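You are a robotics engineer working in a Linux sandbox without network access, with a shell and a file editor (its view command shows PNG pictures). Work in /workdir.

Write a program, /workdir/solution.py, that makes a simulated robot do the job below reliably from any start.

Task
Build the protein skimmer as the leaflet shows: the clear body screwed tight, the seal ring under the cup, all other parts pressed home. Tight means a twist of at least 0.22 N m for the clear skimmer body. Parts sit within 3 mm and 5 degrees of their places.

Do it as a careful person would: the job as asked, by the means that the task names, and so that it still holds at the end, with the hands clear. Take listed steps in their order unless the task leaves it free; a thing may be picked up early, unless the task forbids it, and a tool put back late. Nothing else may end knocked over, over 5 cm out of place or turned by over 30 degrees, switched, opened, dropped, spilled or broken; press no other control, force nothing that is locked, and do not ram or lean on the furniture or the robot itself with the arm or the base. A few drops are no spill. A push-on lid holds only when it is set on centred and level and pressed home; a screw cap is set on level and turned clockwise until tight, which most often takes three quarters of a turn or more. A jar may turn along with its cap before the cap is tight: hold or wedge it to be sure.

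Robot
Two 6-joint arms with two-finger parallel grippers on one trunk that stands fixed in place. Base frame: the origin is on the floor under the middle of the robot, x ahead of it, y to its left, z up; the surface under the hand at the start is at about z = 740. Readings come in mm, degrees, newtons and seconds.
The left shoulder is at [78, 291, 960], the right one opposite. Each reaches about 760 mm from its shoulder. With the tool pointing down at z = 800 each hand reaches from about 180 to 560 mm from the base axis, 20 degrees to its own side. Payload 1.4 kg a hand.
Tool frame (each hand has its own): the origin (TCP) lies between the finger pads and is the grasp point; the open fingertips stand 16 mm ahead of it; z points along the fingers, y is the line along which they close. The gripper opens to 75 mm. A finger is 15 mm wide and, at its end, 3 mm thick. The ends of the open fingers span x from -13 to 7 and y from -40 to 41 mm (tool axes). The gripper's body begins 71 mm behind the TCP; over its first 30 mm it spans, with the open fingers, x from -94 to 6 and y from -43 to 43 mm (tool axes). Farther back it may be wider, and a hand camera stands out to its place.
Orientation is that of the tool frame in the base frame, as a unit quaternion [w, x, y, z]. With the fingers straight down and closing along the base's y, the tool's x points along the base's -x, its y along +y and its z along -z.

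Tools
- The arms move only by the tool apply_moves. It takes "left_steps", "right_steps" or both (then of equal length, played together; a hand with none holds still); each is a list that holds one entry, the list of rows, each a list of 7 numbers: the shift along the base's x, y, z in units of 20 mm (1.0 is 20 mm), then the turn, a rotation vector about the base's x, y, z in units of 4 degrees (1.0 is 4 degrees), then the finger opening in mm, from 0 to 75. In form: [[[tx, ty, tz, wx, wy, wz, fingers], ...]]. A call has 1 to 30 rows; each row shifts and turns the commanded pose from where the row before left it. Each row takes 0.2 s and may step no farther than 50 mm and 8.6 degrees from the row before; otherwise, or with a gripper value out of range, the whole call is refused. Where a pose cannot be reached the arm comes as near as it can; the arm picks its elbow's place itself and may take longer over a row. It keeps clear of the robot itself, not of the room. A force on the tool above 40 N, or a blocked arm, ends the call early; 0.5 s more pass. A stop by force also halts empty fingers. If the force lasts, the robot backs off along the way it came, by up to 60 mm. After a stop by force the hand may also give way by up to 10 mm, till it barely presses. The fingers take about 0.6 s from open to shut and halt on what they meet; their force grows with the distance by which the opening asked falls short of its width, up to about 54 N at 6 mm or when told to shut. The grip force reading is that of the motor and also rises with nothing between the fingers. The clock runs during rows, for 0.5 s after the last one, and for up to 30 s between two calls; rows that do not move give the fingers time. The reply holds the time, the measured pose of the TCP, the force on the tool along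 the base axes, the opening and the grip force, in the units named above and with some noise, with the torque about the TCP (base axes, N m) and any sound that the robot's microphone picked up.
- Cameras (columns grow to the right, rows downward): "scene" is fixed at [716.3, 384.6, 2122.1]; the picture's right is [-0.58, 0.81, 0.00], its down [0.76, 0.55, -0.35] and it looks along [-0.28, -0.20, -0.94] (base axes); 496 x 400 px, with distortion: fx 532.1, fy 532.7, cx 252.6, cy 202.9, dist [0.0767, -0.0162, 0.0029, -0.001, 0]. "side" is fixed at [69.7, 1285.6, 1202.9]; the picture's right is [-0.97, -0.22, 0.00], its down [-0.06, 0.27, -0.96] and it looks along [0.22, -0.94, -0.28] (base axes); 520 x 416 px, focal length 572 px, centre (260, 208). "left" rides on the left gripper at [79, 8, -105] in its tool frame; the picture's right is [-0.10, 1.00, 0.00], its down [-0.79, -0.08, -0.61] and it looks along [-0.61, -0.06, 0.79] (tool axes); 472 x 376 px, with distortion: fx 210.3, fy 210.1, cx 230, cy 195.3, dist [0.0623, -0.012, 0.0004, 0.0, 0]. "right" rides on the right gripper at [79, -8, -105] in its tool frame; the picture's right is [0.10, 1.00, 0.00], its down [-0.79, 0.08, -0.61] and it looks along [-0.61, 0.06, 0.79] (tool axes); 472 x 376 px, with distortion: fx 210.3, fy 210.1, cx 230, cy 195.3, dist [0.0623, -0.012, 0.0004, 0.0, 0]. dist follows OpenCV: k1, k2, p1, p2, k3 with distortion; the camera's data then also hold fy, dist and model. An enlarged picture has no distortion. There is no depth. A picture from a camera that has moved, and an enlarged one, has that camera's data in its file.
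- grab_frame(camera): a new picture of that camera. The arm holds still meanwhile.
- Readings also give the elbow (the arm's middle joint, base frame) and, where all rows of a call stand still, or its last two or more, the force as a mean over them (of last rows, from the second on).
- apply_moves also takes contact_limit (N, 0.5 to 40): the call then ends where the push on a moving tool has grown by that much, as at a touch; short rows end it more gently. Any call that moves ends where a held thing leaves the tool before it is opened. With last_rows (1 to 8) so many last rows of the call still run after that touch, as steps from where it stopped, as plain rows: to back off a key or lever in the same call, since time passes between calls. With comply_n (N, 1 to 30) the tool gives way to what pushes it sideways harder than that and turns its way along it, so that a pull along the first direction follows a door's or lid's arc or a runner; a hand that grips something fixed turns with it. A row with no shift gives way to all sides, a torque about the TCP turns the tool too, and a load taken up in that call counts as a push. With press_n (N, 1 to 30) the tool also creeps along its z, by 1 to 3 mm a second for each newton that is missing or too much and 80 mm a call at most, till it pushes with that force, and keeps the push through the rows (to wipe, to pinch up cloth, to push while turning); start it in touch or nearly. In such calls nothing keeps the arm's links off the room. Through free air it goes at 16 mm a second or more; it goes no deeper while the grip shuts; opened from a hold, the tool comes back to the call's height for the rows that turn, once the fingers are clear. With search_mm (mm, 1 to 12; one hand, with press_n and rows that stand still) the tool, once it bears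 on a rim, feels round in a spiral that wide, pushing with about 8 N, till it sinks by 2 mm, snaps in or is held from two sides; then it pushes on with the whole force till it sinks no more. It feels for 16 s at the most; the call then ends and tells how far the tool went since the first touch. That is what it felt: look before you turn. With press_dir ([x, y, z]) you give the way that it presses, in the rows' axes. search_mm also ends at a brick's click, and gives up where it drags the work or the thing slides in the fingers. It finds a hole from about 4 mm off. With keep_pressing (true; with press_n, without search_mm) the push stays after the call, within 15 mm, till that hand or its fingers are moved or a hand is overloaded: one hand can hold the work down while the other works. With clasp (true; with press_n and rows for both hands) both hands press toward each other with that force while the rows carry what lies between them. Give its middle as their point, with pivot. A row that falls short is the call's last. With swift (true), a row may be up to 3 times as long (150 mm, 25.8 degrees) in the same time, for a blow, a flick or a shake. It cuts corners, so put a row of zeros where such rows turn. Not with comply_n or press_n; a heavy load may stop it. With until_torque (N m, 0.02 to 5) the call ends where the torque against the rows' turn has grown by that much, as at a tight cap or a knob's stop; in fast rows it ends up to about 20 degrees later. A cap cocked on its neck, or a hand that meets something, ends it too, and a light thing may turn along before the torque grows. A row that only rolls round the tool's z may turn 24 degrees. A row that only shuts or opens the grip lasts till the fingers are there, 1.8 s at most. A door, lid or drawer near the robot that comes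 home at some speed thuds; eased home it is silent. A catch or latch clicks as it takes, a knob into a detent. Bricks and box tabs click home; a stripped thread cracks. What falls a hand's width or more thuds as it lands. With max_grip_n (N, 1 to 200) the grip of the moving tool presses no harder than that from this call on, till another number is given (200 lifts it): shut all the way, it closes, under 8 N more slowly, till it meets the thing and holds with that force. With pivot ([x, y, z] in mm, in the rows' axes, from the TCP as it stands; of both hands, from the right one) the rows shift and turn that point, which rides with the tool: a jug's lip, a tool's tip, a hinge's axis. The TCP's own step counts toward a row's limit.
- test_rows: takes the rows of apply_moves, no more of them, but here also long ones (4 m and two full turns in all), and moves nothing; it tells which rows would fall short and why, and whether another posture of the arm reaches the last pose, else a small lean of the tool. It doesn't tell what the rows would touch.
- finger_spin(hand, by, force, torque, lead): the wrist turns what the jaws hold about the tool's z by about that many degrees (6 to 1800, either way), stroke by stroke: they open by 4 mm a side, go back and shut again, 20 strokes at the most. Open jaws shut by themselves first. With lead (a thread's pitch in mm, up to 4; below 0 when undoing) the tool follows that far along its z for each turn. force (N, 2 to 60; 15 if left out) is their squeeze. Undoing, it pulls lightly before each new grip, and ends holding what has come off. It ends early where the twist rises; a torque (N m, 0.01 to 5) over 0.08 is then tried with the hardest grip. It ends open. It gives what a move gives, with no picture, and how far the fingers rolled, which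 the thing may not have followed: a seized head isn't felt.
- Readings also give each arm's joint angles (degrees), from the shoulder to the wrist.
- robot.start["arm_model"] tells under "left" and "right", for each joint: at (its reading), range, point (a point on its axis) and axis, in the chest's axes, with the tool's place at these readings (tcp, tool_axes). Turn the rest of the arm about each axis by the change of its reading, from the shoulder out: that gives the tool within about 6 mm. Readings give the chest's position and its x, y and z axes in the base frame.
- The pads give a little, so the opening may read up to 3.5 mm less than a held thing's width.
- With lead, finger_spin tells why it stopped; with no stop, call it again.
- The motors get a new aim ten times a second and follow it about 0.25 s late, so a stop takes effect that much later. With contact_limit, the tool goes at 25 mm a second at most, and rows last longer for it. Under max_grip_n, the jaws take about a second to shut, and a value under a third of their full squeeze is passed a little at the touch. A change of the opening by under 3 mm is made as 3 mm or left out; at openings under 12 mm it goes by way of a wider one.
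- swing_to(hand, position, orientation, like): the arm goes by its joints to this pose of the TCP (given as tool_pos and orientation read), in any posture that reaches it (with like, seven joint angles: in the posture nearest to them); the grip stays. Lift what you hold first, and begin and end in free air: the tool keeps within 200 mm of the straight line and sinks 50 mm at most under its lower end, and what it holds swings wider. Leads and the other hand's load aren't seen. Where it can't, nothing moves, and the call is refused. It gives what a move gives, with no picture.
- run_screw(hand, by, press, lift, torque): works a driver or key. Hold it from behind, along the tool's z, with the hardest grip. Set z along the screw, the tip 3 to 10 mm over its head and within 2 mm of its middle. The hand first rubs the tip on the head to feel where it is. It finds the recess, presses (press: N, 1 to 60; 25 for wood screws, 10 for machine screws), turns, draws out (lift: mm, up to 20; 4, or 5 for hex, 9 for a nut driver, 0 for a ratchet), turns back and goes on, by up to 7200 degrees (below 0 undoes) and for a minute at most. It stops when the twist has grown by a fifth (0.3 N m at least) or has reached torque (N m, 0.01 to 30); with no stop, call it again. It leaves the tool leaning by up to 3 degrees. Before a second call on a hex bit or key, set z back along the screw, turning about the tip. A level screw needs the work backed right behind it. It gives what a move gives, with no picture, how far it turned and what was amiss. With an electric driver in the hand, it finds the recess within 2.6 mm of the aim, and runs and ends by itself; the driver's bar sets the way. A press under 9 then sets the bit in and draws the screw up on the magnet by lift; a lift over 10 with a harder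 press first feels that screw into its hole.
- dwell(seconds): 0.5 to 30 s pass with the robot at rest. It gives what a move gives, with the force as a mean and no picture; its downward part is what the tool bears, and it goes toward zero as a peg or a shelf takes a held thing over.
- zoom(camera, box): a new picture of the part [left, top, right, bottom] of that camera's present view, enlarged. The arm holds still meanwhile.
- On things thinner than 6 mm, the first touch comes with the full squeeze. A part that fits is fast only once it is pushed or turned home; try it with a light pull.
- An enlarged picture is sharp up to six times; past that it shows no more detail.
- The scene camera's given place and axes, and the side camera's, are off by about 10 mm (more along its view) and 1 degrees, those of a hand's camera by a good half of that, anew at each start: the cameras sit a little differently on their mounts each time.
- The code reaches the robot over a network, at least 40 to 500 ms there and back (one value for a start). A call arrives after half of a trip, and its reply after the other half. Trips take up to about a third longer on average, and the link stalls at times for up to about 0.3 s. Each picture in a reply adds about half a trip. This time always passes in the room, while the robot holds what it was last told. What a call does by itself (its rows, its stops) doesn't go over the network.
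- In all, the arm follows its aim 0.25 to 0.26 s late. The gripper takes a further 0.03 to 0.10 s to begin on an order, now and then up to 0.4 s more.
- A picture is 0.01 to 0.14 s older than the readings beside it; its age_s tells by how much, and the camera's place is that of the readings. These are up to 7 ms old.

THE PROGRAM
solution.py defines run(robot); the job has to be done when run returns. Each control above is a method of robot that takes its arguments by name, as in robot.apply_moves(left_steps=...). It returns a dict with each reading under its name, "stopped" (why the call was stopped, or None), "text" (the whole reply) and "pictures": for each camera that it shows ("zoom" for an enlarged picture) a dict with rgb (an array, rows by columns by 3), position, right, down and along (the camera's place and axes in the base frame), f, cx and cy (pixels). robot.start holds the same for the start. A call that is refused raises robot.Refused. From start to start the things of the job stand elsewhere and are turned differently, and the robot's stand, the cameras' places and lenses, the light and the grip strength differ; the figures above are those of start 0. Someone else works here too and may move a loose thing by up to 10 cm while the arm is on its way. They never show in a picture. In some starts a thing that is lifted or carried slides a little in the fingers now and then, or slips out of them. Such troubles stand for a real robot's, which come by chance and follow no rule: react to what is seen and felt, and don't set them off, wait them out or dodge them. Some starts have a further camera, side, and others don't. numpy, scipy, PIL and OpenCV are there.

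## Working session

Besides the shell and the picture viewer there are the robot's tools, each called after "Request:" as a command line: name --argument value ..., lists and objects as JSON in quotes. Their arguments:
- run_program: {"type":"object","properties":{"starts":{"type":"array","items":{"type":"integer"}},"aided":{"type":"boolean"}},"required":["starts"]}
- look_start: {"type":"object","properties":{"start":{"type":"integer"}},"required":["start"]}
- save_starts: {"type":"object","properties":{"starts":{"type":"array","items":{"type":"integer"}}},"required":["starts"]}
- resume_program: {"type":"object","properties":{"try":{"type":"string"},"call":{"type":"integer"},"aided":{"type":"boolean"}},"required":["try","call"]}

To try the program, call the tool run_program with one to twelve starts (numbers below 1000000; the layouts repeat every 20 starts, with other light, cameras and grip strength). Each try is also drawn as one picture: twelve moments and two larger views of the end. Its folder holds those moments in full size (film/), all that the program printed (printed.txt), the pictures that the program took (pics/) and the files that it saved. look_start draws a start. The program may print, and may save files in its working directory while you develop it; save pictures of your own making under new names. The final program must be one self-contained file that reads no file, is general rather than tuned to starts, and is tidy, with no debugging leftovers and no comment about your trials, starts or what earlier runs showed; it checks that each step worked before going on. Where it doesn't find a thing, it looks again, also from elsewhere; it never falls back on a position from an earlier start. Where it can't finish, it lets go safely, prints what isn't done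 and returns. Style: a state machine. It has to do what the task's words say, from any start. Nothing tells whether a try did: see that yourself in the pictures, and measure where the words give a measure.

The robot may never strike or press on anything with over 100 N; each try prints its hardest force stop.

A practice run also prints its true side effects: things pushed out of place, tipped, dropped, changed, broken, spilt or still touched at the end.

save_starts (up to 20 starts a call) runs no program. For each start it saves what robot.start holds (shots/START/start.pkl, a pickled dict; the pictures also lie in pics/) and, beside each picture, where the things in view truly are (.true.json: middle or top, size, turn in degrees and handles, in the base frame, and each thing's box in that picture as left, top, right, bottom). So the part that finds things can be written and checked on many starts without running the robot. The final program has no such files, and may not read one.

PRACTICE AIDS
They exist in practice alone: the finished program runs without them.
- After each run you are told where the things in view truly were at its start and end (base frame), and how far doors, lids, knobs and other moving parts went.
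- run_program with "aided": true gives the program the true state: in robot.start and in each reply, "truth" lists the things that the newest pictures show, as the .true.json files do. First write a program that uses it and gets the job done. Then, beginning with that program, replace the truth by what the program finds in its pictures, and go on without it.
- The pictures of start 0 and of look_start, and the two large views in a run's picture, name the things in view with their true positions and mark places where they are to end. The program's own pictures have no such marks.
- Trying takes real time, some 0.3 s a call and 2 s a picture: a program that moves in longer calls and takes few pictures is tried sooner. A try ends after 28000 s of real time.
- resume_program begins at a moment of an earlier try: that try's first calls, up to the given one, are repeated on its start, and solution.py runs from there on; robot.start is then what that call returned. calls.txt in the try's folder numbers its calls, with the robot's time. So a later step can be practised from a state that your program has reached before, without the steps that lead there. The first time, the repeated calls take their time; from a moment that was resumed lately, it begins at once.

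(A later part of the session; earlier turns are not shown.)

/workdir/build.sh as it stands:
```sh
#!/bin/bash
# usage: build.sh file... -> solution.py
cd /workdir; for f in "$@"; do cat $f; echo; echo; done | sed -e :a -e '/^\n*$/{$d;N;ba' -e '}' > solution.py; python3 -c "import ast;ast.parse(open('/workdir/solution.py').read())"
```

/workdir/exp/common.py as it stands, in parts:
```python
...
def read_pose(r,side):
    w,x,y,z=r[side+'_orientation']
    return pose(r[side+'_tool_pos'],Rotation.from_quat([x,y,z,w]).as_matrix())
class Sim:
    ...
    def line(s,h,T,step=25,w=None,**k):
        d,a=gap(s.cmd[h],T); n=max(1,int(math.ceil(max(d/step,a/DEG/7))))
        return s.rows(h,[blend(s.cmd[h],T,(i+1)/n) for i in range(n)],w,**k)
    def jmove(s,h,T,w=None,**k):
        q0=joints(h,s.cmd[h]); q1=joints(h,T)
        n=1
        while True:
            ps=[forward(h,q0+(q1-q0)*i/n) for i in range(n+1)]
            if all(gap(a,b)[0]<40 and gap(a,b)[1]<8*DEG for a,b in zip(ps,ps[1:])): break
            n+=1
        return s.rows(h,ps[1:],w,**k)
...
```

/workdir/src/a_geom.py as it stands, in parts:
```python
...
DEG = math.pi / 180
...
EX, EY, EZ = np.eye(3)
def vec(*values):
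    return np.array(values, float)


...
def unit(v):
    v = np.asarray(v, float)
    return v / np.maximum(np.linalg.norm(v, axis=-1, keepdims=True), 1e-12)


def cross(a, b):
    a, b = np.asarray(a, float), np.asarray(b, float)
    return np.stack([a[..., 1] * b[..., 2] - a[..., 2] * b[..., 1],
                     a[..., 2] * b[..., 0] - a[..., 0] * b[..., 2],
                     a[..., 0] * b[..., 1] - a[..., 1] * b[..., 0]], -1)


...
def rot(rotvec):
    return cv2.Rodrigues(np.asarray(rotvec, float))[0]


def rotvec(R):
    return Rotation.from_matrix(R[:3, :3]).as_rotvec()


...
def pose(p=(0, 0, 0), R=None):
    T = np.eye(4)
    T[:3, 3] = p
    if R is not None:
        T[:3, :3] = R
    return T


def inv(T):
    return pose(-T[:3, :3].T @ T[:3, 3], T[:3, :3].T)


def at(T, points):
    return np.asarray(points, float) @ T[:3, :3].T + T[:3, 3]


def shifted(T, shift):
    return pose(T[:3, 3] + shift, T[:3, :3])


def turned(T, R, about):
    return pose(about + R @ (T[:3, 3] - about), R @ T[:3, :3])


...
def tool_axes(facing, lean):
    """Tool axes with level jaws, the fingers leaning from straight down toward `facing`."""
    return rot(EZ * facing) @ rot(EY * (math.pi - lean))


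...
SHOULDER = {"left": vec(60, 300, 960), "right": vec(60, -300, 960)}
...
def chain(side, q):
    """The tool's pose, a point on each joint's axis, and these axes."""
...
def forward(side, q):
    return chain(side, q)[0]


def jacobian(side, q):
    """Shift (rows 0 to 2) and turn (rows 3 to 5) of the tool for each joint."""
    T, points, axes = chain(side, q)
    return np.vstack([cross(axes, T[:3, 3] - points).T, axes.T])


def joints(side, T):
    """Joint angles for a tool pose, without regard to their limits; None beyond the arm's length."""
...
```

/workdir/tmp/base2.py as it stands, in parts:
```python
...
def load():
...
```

```bash
cd /workdir && cat > tmp/kin3.py <<'E'
exec(open('/workdir/exp/dev.py').read())
D=pickle.load(open('tmp/kin5.pkl','rb')); D4=pickle.load(open('tmp/kin4.pkl','rb'))
M={'right':vec(5.4,2.3,-6,-.47,-.38,0),'left':vec(2,-4.7,-7.5,.23,-.25,0)}
for h in ('right','left'):
    d=[x for x in D if x[0]==h]+[x for x in D4 if x[0]==h][1:]
    rows=[]
    for x in d:
        T=read_pose(x[3],h); q=joints(h,T); c=inv(T)@x[2]
        X=x[1]@inv(c)@inv(pose(M[h][:3],rot(M[h][3:]*DEG)))
        e=X[:3,3]-T[:3,3]; w=rotvec(X[:3,:3]@T[:3,:3].T)/DEG
        Tq,pts,ax=chain(h,q); R1=rot(EZ*q[0])
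        co=np.linalg.solve(ax[3:].T,w)
        rows.append(np.r_[q/DEG,e,R1.T@e,co])
    rows=np.array(rows); rows=rows[rows[:,0].argsort()]
    print(h)
    for r in rows: print('%5.0f'*6%tuple(r[:6]),'| xyz','%6.1f'*3%tuple(r[6:9]),'| rtz','%6.1f'*3%tuple(r[9:12]),'| pitch,yaw,roll','%6.1f'*3%tuple(r[12:]))
E
time python3 tmp/kin3.py
```

```text
right
  -34   26  103   52    6   83 | xyz   -0.2   5.5  -7.5 | rtz   -3.2   4.4  -7.5 | pitch,yaw,roll    4.2   3.4   1.4
  -33   57   40   60   23  -63 | xyz   -9.5  17.9 -13.9 | rtz  -17.7   9.9 -13.9 | pitch,yaw,roll    6.0   0.1   2.3
  -31   44   65   42   17  -42 | xyz   -1.0  13.2 -13.5 | rtz   -7.6  10.9 -13.5 | pitch,yaw,roll    5.5   0.2   2.7
  -30   21  107   43    8   10 | xyz    3.3  10.6  -1.2 | rtz   -2.4  10.8  -1.2 | pitch,yaw,roll    4.9   0.2   2.5
  -28   44   66   39   10  -16 | xyz    0.1  14.8 -12.8 | rtz   -6.8  13.1 -12.8 | pitch,yaw,roll    5.6   0.1   2.6
  -27   50   51   50    6    7 | xyz   -4.7  15.2 -11.3 | rtz  -11.2  11.4 -11.3 | pitch,yaw,roll    5.9   0.3   2.0
  -27   56   41   56    6  -10 | xyz  -10.3  14.8 -12.4 | rtz  -15.8   8.6 -12.4 | pitch,yaw,roll    5.9  -0.1   2.8
  -26   25  102   49   -1   54 | xyz    0.6   3.2  -6.6 | rtz   -0.9   3.2  -6.6 | pitch,yaw,roll    4.4   2.9   1.1
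  -23   55   42   57   -5   47 | xyz  -11.8  10.5 -12.7 | rtz  -15.0   4.9 -12.7 | pitch,yaw,roll    5.9   1.4  -0.3
  -21   33   89   63    7  -79 | xyz   -1.6   8.1  -3.1 | rtz   -4.4   7.0  -3.1 | pitch,yaw,roll    4.1   1.0   2.6
  -19   57   39   56   -8   -4 | xyz  -11.4  13.4 -13.4 | rtz  -15.2   8.8 -13.4 | pitch,yaw,roll    5.9   0.1   2.6
  -15   48   57   63   13   75 | xyz   -4.1   3.8  -6.2 | rtz   -4.9   2.6  -6.2 | pitch,yaw,roll    5.8   0.1   2.3
  -15   33   90   57   -8   -5 | xyz    1.3   6.6   2.2 | rtz   -0.4   6.8   2.2 | pitch,yaw,roll    4.3  -0.0   2.5
  -14   29   98   51   -7  -24 | xyz   -0.7   6.7  -0.2 | rtz   -2.4   6.4  -0.2 | pitch,yaw,roll    4.4  -0.1   2.6
   -9   21  105   16   11    1 | xyz   -0.4   2.9 -12.2 | rtz   -0.9   2.8 -12.2 | pitch,yaw,roll    5.4  -0.1   2.6
   -6   55   41   69   -1   33 | xyz  -12.7   7.6  -6.2 | rtz  -13.4   6.2  -6.2 | pitch,yaw,roll    5.8   0.3   1.9
   -4   52   51   69   10   72 | xyz   -9.1   4.5  -5.0 | rtz   -9.4   3.9  -5.0 | pitch,yaw,roll    5.5  -0.5   1.6
   -4   46   53   67    8  -72 | xyz  -11.6   2.6  -8.8 | rtz  -11.8   1.7  -8.8 | pitch,yaw,roll    5.4   0.2   2.2
   -3   60   32   80   19  -49 | xyz  -21.1   6.0  -4.7 | rtz  -21.4   4.8  -4.7 | pitch,yaw,roll    5.4  -0.1   2.1
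   -1   56   42   66   -2  -16 | xyz  -14.3   5.9  -8.6 | rtz  -14.5   5.6  -8.6 | pitch,yaw,roll    5.7   0.1   2.0
   -1   58   32   79    3  -69 | xyz  -19.4   4.0  -9.2 | rtz  -19.4   3.7  -9.2 | pitch,yaw,roll    5.6   0.1   2.1
    1   46   61   61    2   69 | xyz   -6.1  -0.2  -5.9 | rtz   -6.1  -0.0  -5.9 | pitch,yaw,roll    5.2  -0.5   2.0
    3   57   36   73  -15   17 | xyz  -14.8   2.8  -7.0 | rtz  -14.7   3.5  -7.0 | pitch,yaw,roll    6.0   0.5   2.2
    6   49   52   70   -6  101 | xyz   -8.4   1.2  -7.1 | rtz   -8.2   2.0  -7.1 | pitch,yaw,roll    5.6  -0.4   1.8
    8   45   63   62    2 -105 | xyz   -8.9  -6.3  -6.9 | rtz   -9.7  -5.1  -6.9 | pitch,yaw,roll    4.9  -0.2   2.1
    8   47   57   66  -10   86 | xyz   -6.4  -2.4  -5.6 | rtz   -6.7  -1.5  -5.6 | pitch,yaw,roll    5.4   0.0   2.0
   10   39   77   72   36 -114 | xyz   -3.3  -6.5  -3.1 | rtz   -4.4  -5.9  -3.1 | pitch,yaw,roll    5.1  -0.4   2.0
   12   45   64   59   -4  -78 | xyz   -7.6  -6.4  -6.4 | rtz   -8.7  -4.7  -6.4 | pitch,yaw,roll    4.8  -0.2   2.1
   14   -1  142    1   26  -37 | xyz   -2.6  -6.1 -14.5 | rtz   -4.0  -5.3 -14.5 | pitch,yaw,roll    6.0  -0.4   1.7
   16   19  103   40   25  -47 | xyz   -4.8  -9.6  -7.3 | rtz   -7.2  -7.9  -7.3 | pitch,yaw,roll    5.1   0.1   2.2
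   19    2  130   15   16  -28 | xyz   -3.7  -8.6 -12.8 | rtz   -6.3  -6.9 -12.8 | pitch,yaw,roll    5.6  -0.3   1.8
   20   29   87   58   20  -74 | xyz   -3.8 -12.5  -5.1 | rtz   -8.0 -10.4  -5.1 | pitch,yaw,roll    5.3  -0.4   2.3
   21   14  116   22   17  -21 | xyz   -3.8 -11.0 -11.0 | rtz   -7.5  -8.9 -11.0 | pitch,yaw,roll    5.1   0.1   2.2
   22    2  133    9   10   -6 | xyz   -2.0 -11.0 -13.2 | rtz   -6.0  -9.5 -13.2 | pitch,yaw,roll    5.6  -0.1   2.0
   24   14  110   34   14  -55 | xyz   -3.6 -14.8 -10.7 | rtz   -9.3 -12.0 -10.7 | pitch,yaw,roll    4.9   0.2   2.5
   25   40   71   37    6   -3 | xyz   -2.4 -11.9 -11.7 | rtz   -7.2  -9.7 -11.7 | pitch,yaw,roll    5.8  -0.3   2.2
   26   31   85   54   -3   39 | xyz   -1.0 -10.0  -4.2 | rtz   -5.2  -8.6  -4.2 | pitch,yaw,roll    5.4  -0.3   1.8
   26   48   56   47    5  -29 | xyz   -5.7 -11.1 -12.3 | rtz  -10.0  -7.4 -12.3 | pitch,yaw,roll    5.7  -0.1   2.1
   27   59   35   59    3    2 | xyz  -15.3  -6.7 -12.1 | rtz  -16.6   0.9 -12.1 | pitch,yaw,roll    6.2  -0.1   2.0
   28   28   96   46  -12   71 | xyz   -0.4 -12.2  -7.2 | rtz   -6.1 -10.6  -7.2 | pitch,yaw,roll    5.2  -0.1   1.8
   29   35   73   68    5  -49 | xyz   -1.8 -13.3  -3.4 | rtz   -8.0 -10.8  -3.4 | pitch,yaw,roll    5.3  -0.6   2.2
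   29   46   59   78    9  -67 | xyz   -2.7 -12.4  -1.6 | rtz   -8.4  -9.6  -1.6 | pitch,yaw,roll    4.8  -0.5   2.0
   30   41   69   39   -4   10 | xyz   -1.0 -13.8 -12.2 | rtz   -7.7 -11.5 -12.2 | pitch,yaw,roll    5.8  -0.2   2.3
   31   36   75   60   -0   -7 | xyz   -2.3 -12.7  -2.8 | rtz   -8.5  -9.7  -2.8 | pitch,yaw,roll    5.1  -0.4   2.0
   32   30   88   49  -10   27 | xyz   -0.7 -12.3  -5.2 | rtz   -7.1 -10.0  -5.2 | pitch,yaw,roll    5.3  -0.2   1.8
   32   22  101   40   -1  -26 | xyz   -3.2 -13.2  -8.0 | rtz   -9.7  -9.5  -8.0 | pitch,yaw,roll    5.4  -0.2   1.8
   33   24   96   43   -5    9 | xyz   -1.5 -15.2  -6.7 | rtz   -9.5 -12.0  -6.7 | pitch,yaw,roll    5.2  -0.2   2.3
   33   56   42   56  -12   38 | xyz   -6.8 -11.9 -11.8 | rtz  -12.2  -6.2 -11.8 | pitch,yaw,roll    5.8  -0.0   2.1
   34   47   62   43  -12   39 | xyz    0.5 -13.9 -12.6 | rtz   -7.3 -11.8 -12.6 | pitch,yaw,roll    6.0  -0.3   2.6
   35   49   55   47  -14   17 | xyz   -0.5 -13.6 -11.4 | rtz   -8.1 -10.9 -11.4 | pitch,yaw,roll    5.7  -0.3   2.4
   35   53   53   75  -10    1 | xyz    0.7 -13.8  -1.0 | rtz   -7.3 -11.8  -1.0 | pitch,yaw,roll    5.0  -0.3   2.1
   35   19  102   42  -14   66 | xyz    1.5 -15.3  -9.0 | rtz   -7.6 -13.4  -9.0 | pitch,yaw,roll    5.3  -0.5   2.5
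   41   30   88   59  -27   90 | xyz    3.7 -17.4  -4.8 | rtz   -8.7 -15.6  -4.8 | pitch,yaw,roll    5.0   0.0   2.2
   41    4  134    8  -25   43 | xyz    3.3 -16.4 -13.2 | rtz   -8.3 -14.5 -13.2 | pitch,yaw,roll    5.9   0.5   2.1
   49   38   79   69  -38   95 | xyz    7.2 -17.5  -2.3 | rtz   -8.4 -16.9  -2.3 | pitch,yaw,roll    4.9   0.0   2.3
left
  -57   23  113    4   23  -33 | xyz   -3.5   2.3  -1.0 | rtz   -3.9  -1.7  -1.0 | pitch,yaw,roll   -0.7  -1.7   6.3
  -55   60   39   74    5   88 | xyz   -0.9  -7.7  -2.0 | rtz    5.8  -5.2  -2.0 | pitch,yaw,roll   -0.9  -1.8   5.5
  -54   50   58   59   23  -72 | xyz   -5.3   1.9  -2.2 | rtz   -4.6  -3.2  -2.2 | pitch,yaw,roll   -0.4  -2.3   5.4
  -53   27   99   21   15  -26 | xyz   -2.6   1.1  -0.1 | rtz   -2.4  -1.5  -0.1 | pitch,yaw,roll   -0.6  -1.6   6.1
  -52   60   35   76    0   85 | xyz   -0.1  -7.4  -1.2 | rtz    5.8  -4.6  -1.2 | pitch,yaw,roll   -1.0  -1.6   5.5
  -51   27  102   16    8   -5 | xyz   -1.8   1.8   2.8 | rtz   -2.5  -0.3   2.8 | pitch,yaw,roll   -0.6  -1.5   6.4
  -49   29   99   17    6   -8 | xyz   -3.3   1.1   2.6 | rtz   -3.0  -1.7   2.6 | pitch,yaw,roll   -0.7  -1.5   6.5
  -48   53   50   65   -8   74 | xyz   -0.2  -7.5   1.0 | rtz    5.4  -5.2   1.0 | pitch,yaw,roll   -1.1  -1.5   5.9
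  -47   48   61   50   -0    1 | xyz    0.9   0.7   1.1 | rtz    0.1   1.1   1.1 | pitch,yaw,roll   -0.8  -1.5   6.0
  -46   56   40   73   -9   61 | xyz    2.4  -5.0   2.2 | rtz    5.3  -1.8   2.2 | pitch,yaw,roll   -1.1  -1.5   5.7
  -44   32   92   55   15  -37 | xyz   -2.8  -0.2   2.0 | rtz   -1.9  -2.1   2.0 | pitch,yaw,roll   -1.3  -2.2   5.5
  -44   50   54   57   -0  -27 | xyz   -2.1   1.2   1.0 | rtz   -2.3  -0.6   1.0 | pitch,yaw,roll   -1.1  -1.4   5.9
  -43   31   93   56    3   50 | xyz    1.4  -5.2   0.5 | rtz    4.6  -2.8   0.5 | pitch,yaw,roll   -1.4  -2.1   5.5
  -42   58   44   65  -18   48 | xyz    2.4  -3.8   2.6 | rtz    4.3  -1.2   2.6 | pitch,yaw,roll   -1.0  -1.3   6.2
  -42   36   85   60    5    5 | xyz    0.8  -2.4   1.7 | rtz    2.2  -1.2   1.7 | pitch,yaw,roll   -1.2  -1.9   5.4
  -41   25  106   49   14   50 | xyz   -0.4  -4.8  -1.3 | rtz    2.8  -3.9  -1.3 | pitch,yaw,roll   -1.7  -2.2   5.4
  -40   31   92   56   -2   44 | xyz    2.2  -5.0   1.9 | rtz    4.9  -2.4   1.9 | pitch,yaw,roll   -1.4  -1.9   5.6
  -39   53   55   54  -19   22 | xyz    1.9  -0.8   2.5 | rtz    2.0   0.6   2.5 | pitch,yaw,roll   -1.1  -1.3   6.2
  -39   27  103   33   39  -60 | xyz   -7.0   0.9   1.2 | rtz   -6.0  -3.7   1.2 | pitch,yaw,roll   -0.9  -2.2   6.0
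  -38   27  104   14  -23   39 | xyz   -0.4  -0.6   6.4 | rtz    0.1  -0.7   6.4 | pitch,yaw,roll   -0.9  -1.4   6.7
  -38   27   99   55   -6   92 | xyz    1.8  -7.9   2.1 | rtz    6.3  -5.2   2.1 | pitch,yaw,roll   -1.3  -2.1   5.5
  -36   33   88   58    5  -45 | xyz   -3.4  -1.3   3.6 | rtz   -2.0  -3.1   3.6 | pitch,yaw,roll   -1.5  -2.0   5.8
  -34   44   72   70   -2  -17 | xyz    0.2  -1.5   2.0 | rtz    1.0  -1.1   2.0 | pitch,yaw,roll   -2.1  -1.8   5.7
  -33   40   77   44  -32   63 | xyz    2.4  -3.0   7.4 | rtz    3.6  -1.1   7.4 | pitch,yaw,roll   -1.1  -1.3   6.4
  -30   37   84   64    9  -14 | xyz   -0.3  -1.2   0.5 | rtz    0.4  -1.2   0.5 | pitch,yaw,roll   -2.1  -2.2   5.5
  -29   23  106   48   -1   53 | xyz    1.4  -4.0   1.7 | rtz    3.2  -2.9   1.7 | pitch,yaw,roll   -2.1  -1.7   5.3
  -26   31   92   66   -6   96 | xyz    2.7  -8.8   0.6 | rtz    6.2  -6.7   0.6 | pitch,yaw,roll   -2.1  -2.6   5.6
  -23   43   63   74   13 -105 | xyz   -6.4  -4.0   5.7 | rtz   -4.3  -6.2   5.7 | pitch,yaw,roll   -1.3  -2.5   5.9
  -22   33   82   52    5   -5 | xyz   -0.9  -0.0   4.4 | rtz   -0.8  -0.4   4.4 | pitch,yaw,roll   -1.8  -1.9   6.0
  -22   41   67   70   -2   94 | xyz    2.6  -7.1   4.1 | rtz    5.1  -5.6   4.1 | pitch,yaw,roll   -1.9  -2.1   5.9
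  -22   40   72   58    3    4 | xyz    0.7   1.9   4.3 | rtz    0.0   2.0   4.3 | pitch,yaw,roll   -2.1  -1.9   5.8
  -21   56   46   75   -2   16 | xyz    2.3  -0.9   3.4 | rtz    2.5  -0.0   3.4 | pitch,yaw,roll   -1.7  -1.9   5.9
  -20   30   94   57   -0  -36 | xyz   -2.8  -0.6   3.5 | rtz   -2.4  -1.5   3.5 | pitch,yaw,roll   -2.1  -1.8   5.7
  -19   21  101   35   -2    5 | xyz   -1.0  -0.2   6.0 | rtz   -0.9  -0.5   6.0 | pitch,yaw,roll   -1.9  -1.8   6.2
  -18   26  101   51   -1  -56 | xyz   -4.6  -0.3   4.3 | rtz   -4.3  -1.7   4.3 | pitch,yaw,roll   -2.0  -2.1   5.7
  -17   28   98   58   -1  -80 | xyz   -5.1  -2.1   5.5 | rtz   -4.3  -3.4   5.5 | pitch,yaw,roll   -2.2  -2.3   5.7
   -4   44   61   69    7   73 | xyz    3.2  -1.1   4.2 | rtz    3.2  -0.9   4.2 | pitch,yaw,roll   -1.7  -2.6   5.2
    2   55   39   83   -3   57 | xyz    3.5   2.0   5.3 | rtz    3.6   1.9   5.3 | pitch,yaw,roll   -2.0  -2.4   5.3
    2   20  104   27    5  -10 | xyz   -3.2   0.9   8.4 | rtz   -3.2   1.0   8.4 | pitch,yaw,roll   -1.0  -2.3   5.6
    4   23   97   34    1   -3 | xyz   -2.1   1.6   8.4 | rtz   -2.0   1.8   8.4 | pitch,yaw,roll   -1.0  -2.1   5.6
    5   35   76   61   -9  101 | xyz    3.3  -3.0   9.0 | rtz    3.0  -3.3   9.0 | pitch,yaw,roll   -2.1  -2.3   5.6
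   12   46   60   66  -18   36 | xyz    0.9   6.5   7.2 | rtz    2.2   6.1   7.2 | pitch,yaw,roll   -2.4  -2.4   5.2
   12   26   97   33  -16   11 | xyz   -2.7   3.7   9.6 | rtz   -1.8   4.2   9.6 | pitch,yaw,roll   -1.5  -2.0   5.6
real	0m0.366s
user	0m0.485s
sys	0m0.035s
```

```bash
cd /workdir && cat > tmp/kin4.py <<'E'
exec(open('/workdir/exp/dev.py').read())
from scipy.optimize import least_squares
D=pickle.load(open('tmp/kin5.pkl','rb')); D4=pickle.load(open('tmp/kin4.pkl','rb'))
def grav(h,q):
    T,pts,ax=chain(h,q)
    masses=[((pts[1]+pts[2])/2,1.2,1),((pts[2]+pts[3])/2,1.0,2),(pts[4],0.5,3),(at(T,vec(-40,0,-100)),0.8,5)]
    return np.array([sum(ax[j]@cross(c-pts[j],-EZ*9.81*m)/1000 for c,m,last in masses if j<=last) for j in range(6)])
TERMS=dict(off=(6,5),cam=(6,[15,15,15,.6,.6,.6]),sag=(6,1),play=(6,1),fr=(6,1),gain=(6,2),shift=(3,30),tilt=(3,1),link=(6,15),sin=(12,1.5),twist=(6,1))
for h in ('right','left'):
    d=[x for x in D if x[0]==h and np.sqrt(np.diag(x[5]))[:3].max()<1.5 and np.sqrt(np.diag(x[5]))[3:].max()<.3*DEG]+[x for x in D4 if x[0]==h][1:]
    qs=[joints(h,read_pose(x[3],h)) for x in d]; qc=[joints(h,x[4][h]) for x in d]
    C=[inv(read_pose(x[3],h))@x[2] for x in d]
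    G=[grav(h,q) for q in qs]
    print(h,len(d))
    for use in (['shift'],['shift','tilt'],['link'],['shift','link'],['shift','tilt','link'],['shift','tilt','sag'],['shift','tilt','link','sag'],['shift','tilt','link','sag','fr'],['shift','tilt','link','sag','gain'],['shift','tilt','link','sag','twist']):
        names=['off','cam']+use; idx={}; n=0
        for k in names: idx[k]=slice(n,n+TERMS[k][0]); n+=TERMS[k][0]
        pri=np.concatenate([np.broadcast_to(TERMS[k][1],TERMS[k][0]) for k in names])
        def res(p,raw=False):
            out=[]; P={k:p[idx[k]] for k in names}
            for x,q,c,g,qq in zip(d,qs,C,G,qc):
                dq=P['off'].copy()
                if 'sag' in P: dq+=P['sag']*g
                if 'fr' in P: dq+=P['fr']*np.tanh((q-qq)/(0.2*DEG))
                if 'gain' in P: dq+=P['gain']*(q-vec(0,.5,1.5,.7,0,0))
                T,pts,ax=chain(h,q+dq*DEG)
                T=T@pose(P['cam'][:3],rot(P['cam'][3:]*DEG))@c
                if 'link' in P:
                    l=P['link']; T=shifted(T,l[0]*unit(pts[1]-pts[0])+l[1]*ax[1]+l[2]*unit(pts[2]-pts[1])+l[3]*unit(pts[3]-pts[2])+l[4]*unit(pts[4]-pts[3])+l[5]*cross(ax[4],ax[5]))
                if 'twist' in P:
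                    l=P['twist']*DEG
                    for k,(a,b,c_) in enumerate([(pts[1],cross(ax[0],ax[1]),0),(pts[2],unit(pts[2]-pts[1]),0),(pts[3],unit(pts[3]-pts[2]),0),(pts[4],cross(ax[3],ax[4]),0),(pts[4],cross(ax[4],ax[5]),0),(pts[2],cross(ax[1],unit(pts[2]-pts[1])),0)]): T=turned(T,rot(b*l[k]),a)
                if 'tilt' in P: T=turned(T,rot(P['tilt']*DEG),SHOULDER[h])
                if 'shift' in P: T=shifted(T,P['shift'])
                X=x[1]; e=np.r_[X[:3,3]-T[:3,3],rotvec(X[:3,:3]@T[:3,:3].T)]
                if raw: tc=inv(c); out.append(np.r_[(X@tc)[:3,3]-(T@tc)[:3,3],e[3:]/DEG]); continue
                S=np.diag([.5]*3+[.15*DEG]*3)**2+(x[5]*2 if len(x)>5 and np.shape(x[5])==(6,6) else np.diag([.7]*3+[.2*DEG]*3)**2)
                out+=list(np.linalg.solve(np.linalg.cholesky(S),e))
            return np.array(out) if raw else np.r_[out,p/pri]
        r=least_squares(res,np.zeros(n),loss='soft_l1',max_nfev=12)
        e=res(r.x,True); print(use,'cost %.0f'%r.cost,'mad',1.48*np.median(np.abs(e),0))
        print('      ',*[f'{k} {r.x[idx[k]].round(1)}' for k in names])
E
time python3 tmp/kin4.py
```

```text
right 45
['shift'] cost 386 mad [2.42 2.2  1.99 0.31 0.47 0.28]
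       off [ 0.1 -0.7 -2.   8.4 -0.   2.2] cam [ 4.9  2.7 -9.2 -0.5 -0.4  0. ] shift [ 19.4  -1.7 -21.9]
['shift', 'tilt'] cost 363 mad [2.47 2.24 1.63 0.23 0.33 0.29]
       off [ 0.  -0.1 -2.2  8.5 -0.1  2.2] cam [ 4.8  2.9 -9.8 -0.4 -0.2  0. ] shift [ 18.8  -1.7 -24. ] tilt [ 0.3 -0.7  0. ]
['link'] cost 715 mad [4.06 6.13 1.97 0.41 0.37 0.29]
       off [ 1.6  4.3 -5.8  6.9  0.1  3.5] cam [ 5.  -0.1  9.7  0.  -0.3  0. ] link [-25.6 -17.1   4.   20.6 -14.8  -1.7]
['shift', 'link'] cost 268 mad [1.84 1.76 1.43 0.44 0.4  0.26]
       off [ 0.4  2.2 -7.1 10.2  0.   2.6] cam [ 5.   2.3 -9.  -0.4 -0.3  0. ] shift [ 21.5   0.5 -31.4] link [-37.8  -3.   12.5  14.6  -0.1  -1.3]
['shift', 'tilt', 'link'] cost 263 mad [2.34 1.88 1.13 0.29 0.37 0.26]
       off [ 0.4  2.2 -4.5  8.1  0.2  2.7] cam [ 5.   2.4 -7.8 -0.4 -0.2  0. ] shift [ 20.    0.1 -20.5] tilt [-0.  -0.7  0. ] link [-18.8  -3.6   3.1   5.4  -4.   -1.7]
['shift', 'tilt', 'sag'] cost 294 mad [1.88 1.86 1.36 0.23 0.25 0.26]
       off [ 0.  -3.4  2.4  9.1 -0.   2.2] cam [ 4.8  2.8 -6.8 -0.5 -0.4  0. ] shift [ 20.6  -1.3 -28. ] tilt [ 0.1 -0.5  0. ] sag [-0.   0.3 -1.1  2.   1.3 -0. ]
['shift', 'tilt', 'link', 'sag'] cost 255 mad [2.22 1.87 1.07 0.17 0.2  0.23]
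       off [ 0.4  1.2 -3.1  8.2  0.2  2.6] cam [ 5.1  2.5 -5.8 -0.3 -0.4  0. ] shift [ 19.9   0.1 -19.3] tilt [ 0.  -0.7  0. ] link [-15.8  -3.6   2.9   4.6  -1.9  -1.6] sag [ 0.   0.  -0.2  1.   1.6  0. ]
['shift', 'tilt', 'link', 'sag', 'fr'] cost 248 mad [1.79 1.76 0.95 0.18 0.32 0.22]
       off [ 0.4  1.6 -1.8  7.   0.1  2.5] cam [ 4.5  2.4 -9.2 -0.3 -0.4  0. ] shift [ 20.2  -0.3 -14. ] tilt [ 0.1 -0.6  0. ] link [-10.9  -3.   -0.6   2.2  -1.4  -0.9] sag [ 0.   0.  -0.3  0.8  1.1 -0. ] fr [ 0.2  0.   0.  -0.   0.1  0.1]
['shift', 'tilt', 'link', 'sag', 'gain'] cost 395 mad [1.92 2.61 1.38 0.26 0.26 0.55]
       off [ 0.1  1.7 -0.6  4.7  0.1  1.8] cam [ 4.6  2.  -1.3 -0.7 -0.4  0.1] shift [ 3.3 -0.8  0.2] tilt [ 0.2 -1.2  0.1] link [ 0.8 -1.4  0.1  1.1 -0.6 -1.5] sag [-0.   0.2 -0.5  3.2  0.2 -0. ] gain [-1.5 -1.4  0.7  2.4 -1.1 -0.2]
['shift', 'tilt', 'link', 'sag', 'twist'] cost 544 mad [3.06 4.11 2.18 0.4  0.4  0.52]
       off [-0.1  2.7 -0.4  3.9  0.6  1.6] cam [ 2.7  1.6 -0.2 -0.6  0.   0.2] shift [ 3.8  0.7 -0.3] tilt [ 0.5 -1.7 -0.1] link [ 0.7 -0.1 -0.9  1.4 -0.1 -0.4] sag [-0.  -0.  -0.2  1.7  0.2 -0. ] twist [-1.2 -0.9 -0.4  0.4  1.1 -1.1]
left 42
['shift'] cost 184 mad [0.85 1.05 2.58 0.48 0.28 0.31]
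       off [ 0.6 -0.5  0.8 -1.8 -2.3  9.5] cam [  1.5  -7.1 -10.1   0.2  -0.2  -3.2] shift [-4.5 -0.6  0.8]
['shift', 'tilt'] cost 159 mad [1.34 1.47 1.4  0.31 0.25 0.26]
       off [ 0.3 -0.1  0.2 -0.9 -3.   2.7] cam [ 2.9 -1.6 -5.4  0.2 -0.2  3.4] shift [-4.   0.2  0.4] tilt [ 0.5 -1.   0.3]
['link'] cost 187 mad [0.99 0.88 2.84 0.57 0.35 0.35]
       off [ 0.7  0.1  0.5 -2.  -2.1  4.9] cam [  1.8  -3.4 -10.8   0.2  -0.3   1.5] link [-4.5 -0.2  1.6 -1.  -0.9 -3.8]
['shift', 'link'] cost 155 mad [0.64 0.9  3.01 0.48 0.35 0.33]
       off [ 0.8  0.5 -0.6 -1.3 -2.2  8.1] cam [ 1.8 -5.6 -7.9  0.3 -0.3 -1.5] shift [-4.4  0.2 -2.9] link [-8.5  1.1  4.6  2.6 -3.4 -4.1]
['shift', 'tilt', 'link'] cost 140 mad [1.29 1.42 1.08 0.31 0.24 0.26]
       off [ 0.4  0.1  0.2 -1.2 -2.9  2.8] cam [ 2.8 -1.6 -4.8  0.2 -0.2  3.5] shift [-3.7  0.1  0. ] tilt [ 0.4 -0.9  0.3] link [-0.6 -0.5  1.  -1.2 -2.4 -0.8]
['shift', 'tilt', 'sag'] cost 103 mad [1.29 0.87 1.06 0.12 0.29 0.27]
       off [ 0.5 -0.8  1.1 -1.  -2.9  2.9] cam [ 2.2 -1.7 -5.3  0.2 -0.3  3.4] shift [-4.8 -1.   0.8] tilt [ 0.2 -1.1  0.3] sag [-0.   0.1 -0.2  1.2  2.9  0. ]
['shift', 'tilt', 'link', 'sag'] cost 107 mad [1.74 0.82 0.92 0.13 0.28 0.26]
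       off [ 0.6 -0.7  0.7 -1.2 -2.8  2.9] cam [ 1.9 -1.9 -4.8  0.2 -0.3  3.6] shift [-5.2  0.   0.1] tilt [ 0.2 -1.2  0.4] link [ 0.1 -0.9  1.5  0.2 -1.2 -1.1] sag [ 0.   0.1 -0.1  1.1  3.   0.1]
['shift', 'tilt', 'link', 'sag', 'fr'] cost 231 mad [1.19 1.15 1.11 0.23 0.34 0.45]
       off [ 0.3 -1.5  0.1 -0.9 -2.7  2.4] cam [ 3.  -1.4 -2.   0.1 -0.   3.2] shift [-2.9  0.4  0.1] tilt [ 0.3 -1.   0.3] link [-0.3 -0.7  0.6 -0.5 -0.5 -1. ] sag [0.  0.1 0.1 0.7 1.9 0. ] fr [-0.1  0.1  0.   0.1  0.   0.8]
['shift', 'tilt', 'link', 'sag', 'gain'] cost 221 mad [1.42 2.34 1.71 0.19 0.36 0.42]
       off [ 0.3 -0.9 -0.2 -0.4 -2.8  2.6] cam [ 1.8 -1.  -0.7  0.1 -0.3  3.3] shift [-0.4  0.2  0. ] tilt [ 0.4 -1.   0.3] link [-0.3  0.1  0.1 -0.3 -0.2 -0. ] sag [-0.  -0.1  0.4  0.7  0.5  0. ] gain [ 0.5  1.  -0.3 -0.9 -1.4  0.1]
['shift', 'tilt', 'link', 'sag', 'twist'] cost 328 mad [2.15 2.81 1.65 0.21 0.53 0.51]
       off [ 0.1 -1.  -0.2 -0.2 -1.4  2.1] cam [ 1.1 -0.4 -0.5  0.1 -0.5  2.4] shift [-0.3  0.4  0.1] tilt [ 0.2 -1.1  0.1] link [-0.3  0.1  0.  -0.5 -0.3  0.1] sag [0.  0.  0.2 0.8 0.3 0. ] twist [ 0.6 -0.7  0.2  1.4 -0.1 -0.5]
real	0m44.618s
user	0m50.758s
sys	0m0.056s
```

```bash
cd /workdir; cat > tmp/stiff.py <<'E'
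exec(open('/workdir/exp/dev.py').read())
def grav(h,q):
    T,pts,ax=chain(h,q)
    masses=[((pts[1]+pts[2])/2,1.2,1),((pts[2]+pts[3])/2,1.0,2),(pts[4],0.5,3),(at(T,vec(-40,0,-100)),0.8,5)]
    return np.array([sum(ax[j]@cross(c-pts[j],-EZ*9.81*m)/1000 for c,m,last in masses if j<=last) for j in range(6)])
for h in ('left','right'):
    R=[]
    for run in ('004','005'):
        L=pickle.load(open(f'runs/{run}_start4/log.pkl','rb')); last=None
        for p in L:
            if p['cam']!=h: continue
            r=p['reading']; 
            if last==r['time_s']: continue
            last=r['time_s']
            q=joints(h,read_pose(r,h)); qc=joints(h,p['cmd'][h]); J=jacobian(h,q); J[:3]/=1000
            R.append(np.r_[(qc-q)/DEG,J.T@np.r_[r[h+'_ft_force'],r[h+'_ft_torque']],grav(h,q)])
    R=np.array(R); print(h,len(R))
    for j in range(6):
        e,t,g=R[:,j],R[:,6+j],R[:,12+j]
        A=np.c_[e,g,np.ones(len(e))]; c=np.linalg.lstsq(A,t,rcond=None)[0]
        print(j,'tau = %.2f*e %+.2f*g %+.2f'%tuple(c),'res',(t-A@c).std().round(2),'tau sd',t.std().round(2),' e pct',np.percentile(e,[2,10,25,40,60,75,90,98]))
        for s in (1,-1):
            m=s*e>0.15; A=np.c_[g[m],np.ones(m.sum())]; c=np.linalg.lstsq(A,e[m],rcond=None)[0]; print('       dir',s,m.sum(),'e=%.3f*g%+.2f'%tuple(c),'res',(e[m]-A@c).std().round(2),'g',g.min().round(1),g.max().round(1))
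E
python3 tmp/stiff.py
```

```text
left 47
0 tau = -0.58*e +0.00*g -0.09 res 0.37 tau sd 0.39  e pct [-0.42 -0.35 -0.24 -0.16  0.1   0.21  0.25  0.39]
       dir 1 16 e=0.000*g+0.25 res 0.08 g 0.0 0.0
       dir -1 20 e=0.000*g-0.28 res 0.09 g 0.0 0.0
1 tau = 0.40*e +0.18*g -1.20 res 0.54 tau sd 0.68  e pct [-1.1  -0.97 -0.8  -0.69  0.37  0.56  0.76  1.  ]
       dir 1 21 e=0.040*g+0.24 res 0.21 g 7.0 11.1
       dir -1 26 e=-0.052*g-0.35 res 0.21 g 7.0 11.1
2 tau = -1.77*e +0.41*g -1.59 res 1.26 tau sd 1.51  e pct [-0.93 -0.69 -0.38 -0.11  0.15  0.33  0.6   0.97]
       dir 1 17 e=0.343*g-1.09 res 0.21 g 4.0 4.9
       dir -1 18 e=-0.143*g+0.09 res 0.24 g 4.0 4.9
3 tau = 0.46*e -1.29*g +0.58 res 1.09 tau sd 1.2  e pct [-0.78 -0.6  -0.29 -0.12  0.05  0.14  0.24  0.52]
       dir 1 11 e=-0.197*g+0.34 res 0.16 g -0.2 0.9
       dir -1 18 e=-0.481*g-0.22 res 0.19 g -0.2 0.9
4 tau = 0.03*e +0.15*g -0.03 res 0.11 tau sd 0.11  e pct [-0.66 -0.5  -0.4  -0.16  0.14  0.3   0.5   0.64]
       dir 1 18 e=-0.110*g+0.39 res 0.16 g -0.4 0.2
       dir -1 19 e=-0.297*g-0.41 res 0.14 g -0.4 0.2
5 tau = -0.19*e +5.64*g -0.05 res 0.17 tau sd 0.18  e pct [-0.63 -0.47 -0.33 -0.3  -0.02  0.08  0.34  0.46]
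       dir 1 10 e=5.832*g+0.35 res 0.11 g -0.0 0.0
       dir -1 24 e=4.892*g-0.38 res 0.13 g -0.0 0.0
right 58
0 tau = -0.35*e +0.00*g -0.09 res 0.29 tau sd 0.3  e pct [-0.46 -0.26 -0.21 -0.04  0.15  0.19  0.29  0.39]
       dir 1 23 e=0.000*g+0.25 res 0.08 g 0.0 0.0
       dir -1 17 e=0.000*g-0.28 res 0.11 g 0.0 0.0
1 tau = 0.51*e +0.05*g -0.21 res 0.62 tau sd 0.76  e pct [-1.3  -1.12 -0.83 -0.47  0.48  0.6   0.79  1.03]
       dir 1 30 e=0.090*g-0.23 res 0.2 g 4.3 11.5
       dir -1 27 e=-0.054*g-0.41 res 0.27 g 4.3 11.5
2 tau = -1.81*e -0.10*g +0.67 res 1.22 tau sd 1.65  e pct [-1.39 -0.73 -0.37 -0.14  0.3   0.51  0.74  1.  ]
       dir 1 26 e=0.384*g-1.22 res 0.2 g 4.0 5.2
       dir -1 23 e=-0.484*g+1.66 res 0.35 g 4.0 5.2
3 tau = 1.66*e -0.65*g +0.47 res 1.06 tau sd 1.33  e pct [-0.71 -0.53 -0.37 -0.24  0.13  0.26  0.58  0.94]
       dir 1 22 e=0.345*g+0.35 res 0.27 g -0.2 0.9
       dir -1 24 e=0.046*g-0.47 res 0.16 g -0.2 0.9
4 tau = -0.01*e +0.21*g -0.03 res 0.1 tau sd 0.1  e pct [-0.73 -0.53 -0.42 -0.25  0.22  0.36  0.49  0.71]
       dir 1 24 e=-0.918*g+0.37 res 0.17 g -0.3 0.3
       dir -1 25 e=-0.435*g-0.43 res 0.14 g -0.3 0.3
5 tau = -0.22*e -0.63*g -0.04 res 0.16 tau sd 0.18  e pct [-0.68 -0.5  -0.34 -0.22  0.1   0.21  0.36  0.52]
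       dir 1 20 e=4.805*g+0.31 res 0.11 g -0.0 0.0
       dir -1 27 e=-0.014*g-0.38 res 0.15 g -0.0 0.0
```

```bash
cd /workdir && cat > tmp/stiff2.py <<'E'
exec(open('/workdir/exp/dev.py').read())
for h in ('left','right'):
    R=[]
    for run in ('004','005'):
        L=pickle.load(open(f'runs/{run}_start4/log.pkl','rb')); last=None
        for p in L:
            if p['cam']!=h: continue
            r=p['reading']; 
            if last==r['time_s']: continue
            last=r['time_s']
            q=joints(h,read_pose(r,h)); qc=joints(h,p['cmd'][h]); J=jacobian(h,q); J[:3]/=1000
            R.append(((qc-q)/DEG,J,np.r_[r[h+'_ft_force'],r[h+'_ft_torque']],q))
    W=np.array([r[2] for r in R]); print(h,'sd',W.std(0),'mean',W.mean(0))
    def damped(J,l): return np.linalg.solve(J@J.T+l*l*np.eye(len(J)),J)
    for name,M in [('full',lambda J:np.linalg.pinv(J.T)),('split',lambda J:np.vstack([np.linalg.pinv(J[:3].T),np.linalg.pinv(J[3:].T)]))]+[('damp%g'%l,lambda J,l=l:damped(J,l)) for l in (.01,.03,.1,.3)]:
        for fn,f in (('e',lambda e:e),('sign',lambda e:np.tanh(e/.2))):
            A=np.array([M(r[1])*f(r[0]) for r in R]); w=vec(1,1,1,10,10,10)
            K=np.linalg.lstsq((A*w[:,None]).reshape(-1,6),(W*w).ravel(),rcond=None)[0]
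            print(name,fn,K,'res',(W-A@K).std(0))
E
python3 tmp/stiff2.py; grep -n "joints allow\|elbow" -c runs/007_start4/printed.txt
```

```text
left sd [4.24 3.1  0.87 0.04 0.04 0.04] mean [-0.71  0.3  -0.52 -0.    0.01  0.  ]
full e [-0.28 -0.14 -0.03  0.14 -0.03 -0.08] res [3.95 2.93 0.9  0.07 0.11 0.04]
full sign [-0.1  -0.09 -0.05  0.06 -0.02 -0.04] res [3.87 2.89 0.87 0.08 0.12 0.04]
split e [-0.03 -0.83 -2.19 -1.42 -0.07 -0.18] res [3.31 2.54 1.48 0.08 0.11 0.04]
split sign [-0.01 -0.58 -1.1  -0.5  -0.04 -0.07] res [3.31 2.6  1.55 0.08 0.12 0.04]
damp0.01 e [-0.28 -0.14 -0.04  0.14 -0.03 -0.08] res [3.94 2.93 0.9  0.07 0.11 0.04]
damp0.01 sign [-0.1  -0.09 -0.05  0.06 -0.02 -0.04] res [3.86 2.88 0.87 0.08 0.12 0.04]
damp0.03 e [-0.28 -0.15 -0.09  0.18 -0.03 -0.08] res [3.89 2.91 0.9  0.07 0.11 0.04]
damp0.03 sign [-0.1  -0.11 -0.07  0.08 -0.02 -0.04] res [3.81 2.86 0.88 0.08 0.12 0.04]
damp0.1 e [-0.28 -0.12 -0.65  0.42 -0.04 -0.09] res [3.65 2.8  0.87 0.07 0.14 0.04]
damp0.1 sign [-0.09 -0.09 -0.36  0.19 -0.02 -0.03] res [3.61 2.81 0.85 0.08 0.14 0.05]
damp0.3 e [-0.06 -0.7  -2.85 -0.14 -0.1  -0.14] res [3.51 2.7  0.98 0.1  0.1  0.05]
damp0.3 sign [-0.02 -0.45 -2.04 -0.17 -0.05 -0.06] res [3.35 2.67 0.99 0.1  0.11 0.06]
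right sd [5.18 2.55 1.03 0.05 0.05 0.05] mean [-0.54 -0.29 -0.41 -0.01  0.01 -0.  ]
full e [-0.09 -0.22 -0.09  0.27 -0.05 -0.09] res [4.64 2.21 1.17 0.06 0.15 0.05]
full sign [-0.05 -0.09 -0.11  0.14 -0.03 -0.04] res [4.69 2.24 1.07 0.07 0.14 0.06]
split e [-0.06 -0.96 -1.71 -0.45 -0.1  -0.22] res [3.9  1.86 1.87 0.06 0.15 0.04]
split sign [-0.02 -0.7  -1.   -0.1  -0.05 -0.09] res [3.89 1.87 1.86 0.06 0.15 0.04]
damp0.01 e [-0.09 -0.22 -0.1   0.28 -0.05 -0.09] res [4.62 2.2  1.17 0.06 0.15 0.05]
damp0.01 sign [-0.05 -0.09 -0.12  0.15 -0.03 -0.04] res [4.66 2.22 1.07 0.07 0.14 0.06]
damp0.03 e [-0.09 -0.22 -0.2   0.38 -0.05 -0.09] res [4.51 2.13 1.16 0.07 0.16 0.06]
damp0.03 sign [-0.05 -0.08 -0.19  0.19 -0.03 -0.04] res [4.52 2.15 1.04 0.08 0.15 0.07]
damp0.1 e [-0.05 -0.11 -1.1   0.73 -0.07 -0.1 ] res [4.07 1.91 0.96 0.09 0.17 0.07]
damp0.1 sign [-0.05 -0.04 -0.63  0.29 -0.03 -0.05] res [4.15 1.97 0.96 0.09 0.17 0.08]
damp0.3 e [ 0.05 -0.69 -2.92 -0.54 -0.1  -0.13] res [4.24 2.06 1.02 0.08 0.17 0.06]
damp0.3 sign [ 0.03 -0.47 -2.07 -0.24 -0.05 -0.07] res [4.18 2.03 1.02 0.08 0.17 0.06]
8
```

```bash
cd /workdir && cat > exp/e4.py <<'E'
def run(robot):
    s=Sim(robot); h='left'; rec=[]
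    def show(tag):
        q=joints(h,s.T(h)); qc=joints(h,s.cmd[h]); r=s.r
        print('%-8s t %.1f'%(tag,r['time_s']),'dp',s.T(h)[:3,3]-s.cmd[h][:3,3],'z %.1f'%s.T(h)[2,3],'e',(qc-q)/DEG,'F',r[h+'_ft_force'],r[h+'_ft_torque'],r['stopped'] or '')
        rec.append((tag,q,qc,r[h+'_ft_force'],r[h+'_ft_torque']))
    T=pose((400,330,820),tool_axes(0,10*DEG))
    s.jmove(h,shifted(T,EZ*80),w=0); s.line(h,T); show('arrive')
    for d in (0.5,1,3):
        s.r=robot.dwell(seconds=d); show('dwell')
    for k in range(6): s.line(h,shifted(s.cmd[h],-EZ*0.7)); show('down.7')
    for k in range(8): s.line(h,shifted(s.cmd[h],EZ*1.5)); show('up1.5')
    for sg in (1,-1,1,-1):
        q=joints(h,s.cmd[h]); s.rows(h,[forward(h,q+sg*vec(1,1,1,-1,1,1)*DEG*k) for k in (1,2,3)]); show('j%+d'%sg)
        for k in range(3):
            q=joints(h,s.cmd[h]); s.rows(h,[forward(h,q+sg*vec(1,1,1,-1,1,1)*DEG*.15)]); show(' more')
    s.line(h,pose((400,330,785),tool_axes(0,10*DEG))); show('above')
    c=s.cmd[h].copy()
    s.line(h,shifted(c,-EZ*50),step=2,contact_limit=4); print(s.r['text']); s.cmd[h]=s.T(h); show('touch')
    s.r=robot.dwell(seconds=1); show('dwell')
    s.line(h,s.cmd[h]); show('zero')
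    s.line(h,shifted(s.cmd[h],EZ*20)); show('up20')
    def dither():
        q=joints(h,s.cmd[h]); s.rows(h,[forward(h,q+a*vec(.4,1.1,.9,.8,.6,.5)*DEG) for a in [1.3,-1.1,.9,-.7,.5,-.3,0]]); show('dither')
    dither()
    s.r=robot.swing_to(hand=h,position=[400,330,785],orientation=list(np.roll(Rotation.from_matrix(c[:3,:3]).as_quat(),1))); s.cmd[h]=c.copy(); show('swing'); dither()
    for k in range(12):
        s.line(h,shifted(s.cmd[h],-EZ*5)); show('push')
        if s.r[h+'_ft_force'][2]>25 or s.r['stopped']: break
    s.line(h,c); show('back'); dither()
    s.line(h,shifted(c,-EZ*22)); show('near')
    s.line(h,s.cmd[h],press_n=20,press_dir=[0,0,-1]); print(s.r['text']); show('press1')
    s.rows(h,[s.cmd[h]]*10,press_n=20,press_dir=[0,0,-1]); print(s.r['text']); show('press10')
    s.r=robot.dwell(seconds=1); show('dwell')
    s.line(h,shifted(s.cmd[h],EZ*30)); show('up30'); dither()
    pickle.dump(rec,open('rec.pkl','wb'))
E
./build.sh src/a_geom.py exp/common.py exp/e4.py
```

```text
(no output)
```

Request:
run_program --starts '[4]'

```text
start 4: the program ran to its end; ended at 78 s after 63 calls; force stops 0; side effects: none; picture: runs/008_start4/film.png
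truly, at the start (base frame, mm): skimmer base middle [433.0, -98.0, 773.0], turned 140.0 degrees; black seal ring middle [568.0, -265.0, 761.0], turned -86.0 degrees; red bubble plate middle [357.0, 70.0, 750.0], turned 113.0 degrees; clear skimmer body middle [495.0, 140.0, 773.0], turned -146.0 degrees; collection cup middle [610.0, -559.0, 771.0], turned 111.0 degrees; red cup lid middle [616.0, -19.0, 753.0], turned 91.0 degrees; grey drain pipe middle [546.0, 332.0, 797.0], turned -74.0 degrees; red level knob middle [377.0, 150.0, 754.0], turned 29.0 degrees; blue air tube middle [573.0, -347.0, 800.0], turned -86.0 degrees; white air muffler middle [374.0, -437.0, 753.0], turned -169.0 degrees
truly, at the end (base frame, mm): skimmer base middle [433.0, -98.0, 773.0], turned 140.0 degrees; black seal ring middle [568.0, -265.0, 761.0], turned -86.0 degrees; red bubble plate middle [357.0, 70.0, 750.0], turned 113.0 degrees; clear skimmer body middle [495.0, 140.0, 773.0], turned -146.0 degrees; collection cup middle [610.0, -559.0, 771.0], turned 111.0 degrees; red cup lid middle [616.0, -19.0, 753.0], turned 91.0 degrees; grey drain pipe middle [546.0, 332.0, 797.0], turned -74.0 degrees; red level knob middle [377.0, 150.0, 754.0], turned 29.0 degrees; blue air tube middle [573.0, -347.0, 800.0], turned -86.0 degrees; white air muffler middle [374.0, -437.0, 753.0], turned -169.0 degrees
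04, 0.03] 
dither   t 68.8 dp [-0.4 -0.8 -1.1] z 783.9 e [ 0.   -0.19 -0.02  0.06  0.2   0.25] F [1.2, 0.0, -1.2] [0.01, 0.03, 0.0] 
near     t 69.7 dp [ 3.7 -0.5  4.5] z 767.5 e [0.02 0.79 0.01 0.21 0.17 0.27] F [-0.8, 0.0, 1.5] [0.0, 0.11, 0.03] 
time_s: 70.6
left_tool_pos: [403.1, 329.4, 761.0]
left_orientation: [0.094, -0.002, 0.996, -0.001]
left_ft_force: [0.5, -0.2, 1.9]
left_ft_torque: [-0.04, 0.04, 0.07]
left_width: 0.0
left_grasp_force: 36.6
left_joint angles: [-4.8, 32.8, 0.0, 115.5, 21.1, 89.1, -4.5]
left_elbow: [222.1, 312.9, 1182.0]
right_tool_pos: [218.0, -504.4, 1017.3]
right_orientation: [-0.001, -0.002, 1.0, -0.006]
right_ft_force: [0.2, 0.3, 0.5]
right_ft_torque: [0.03, -0.01, 0.01]
right_width: 75.0
right_grasp_force: 0.1
right_joint angles: [-45.0, 3.4, 0.0, 92.6, 83.6, 90.6, -45.2]
right_elbow: [85.2, -325.2, 1224.0]
left joints allow a turn about the tool's z of: [120.0, -130.0]
chest position: [-0.0, -0.1, 960.1]
chest axes: [[1.0, 0.0, 0.0], [0.0, 1.0, 0.0], [0.0, 0.0, 1.0]]
press1   t 70.6 dp [ 3.1 -0.6 -2. ] z 761.0 e [ 0.03 -0.27 -0.15  1.19  0.15  0.28] F [0.5, -0.2, 1.9] [-0.04, 0.04, 0.07] 
time_s: 73.3
left_tool_pos: [403.0, 329.4, 753.8]
left_orientation: [0.093, -0.002, 0.996, 0.0]
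left_ft_force: [-6.2, -1.3, 19.5]
left_mean force: [-4.35, -0.31, 15.51]
left_ft_torque: [0.05, -0.05, -0.01]
left_width: 0.0
left_grasp_force: 35.9
left_joint angles: [-4.8, 33.9, 0.0, 115.7, 19.7, 89.1, -4.5]
left_elbow: [227.1, 314.0, 1178.9]
right_tool_pos: [218.0, -504.4, 1017.3]
right_orientation: [-0.001, -0.002, 1.0, -0.006]
right_ft_force: [-0.1, -0.5, 0.7]
right_mean force: [0.1, -0.08, 0.07]
right_ft_torque: [0.02, 0.02, 0.03]
right_width: 75.0
right_grasp_force: 0.0
right_joint angles: [-45.0, 3.4, 0.0, 92.6, 83.6, 90.6, -45.2]
right_elbow: [85.2, -325.2, 1224.0]
left joints allow a turn about the tool's z of: [120.0, -130.0]
chest position: [-0.3, -0.3, 960.1]
chest axes: [[1.0, 0.0, 0.0004], [0.0, 1.0, 0.0002], [-0.0004, -0.0002, 1.0]]
press10  t 73.3 dp [ 3.  -0.6 -9.2] z 753.8 e [ 0.09 -1.46 -0.32  2.44  0.02  0.33] F [-6.2, -1.3, 19.5] [0.05, -0.05, -0.01] 
dwell    t 75.0 dp [ 3.  -0.6 -9.1] z 753.9 e [ 0.09 -1.44 -0.31  2.42  0.02  0.33] F [-6.8, -0.4, 20.5] [0.06, -0.08, -0.03] 
up30     t 76.2 dp [  3.4  -0.5 -37.7] z 755.3 e [ 0.03 -5.64 -1.77  8.08  0.14  0.27] F [1.4, -0.1, 0.9] [0.01, 0.06, 0.02] 
dither   t 78.3 dp [  1.3  -0.6 -37. ] z 756.0 e [ 0.08 -5.43 -1.95  7.7  -0.01  0.31] F [3.1, 0.4, -1.5] [0.02, 0.03, 0.02]
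```

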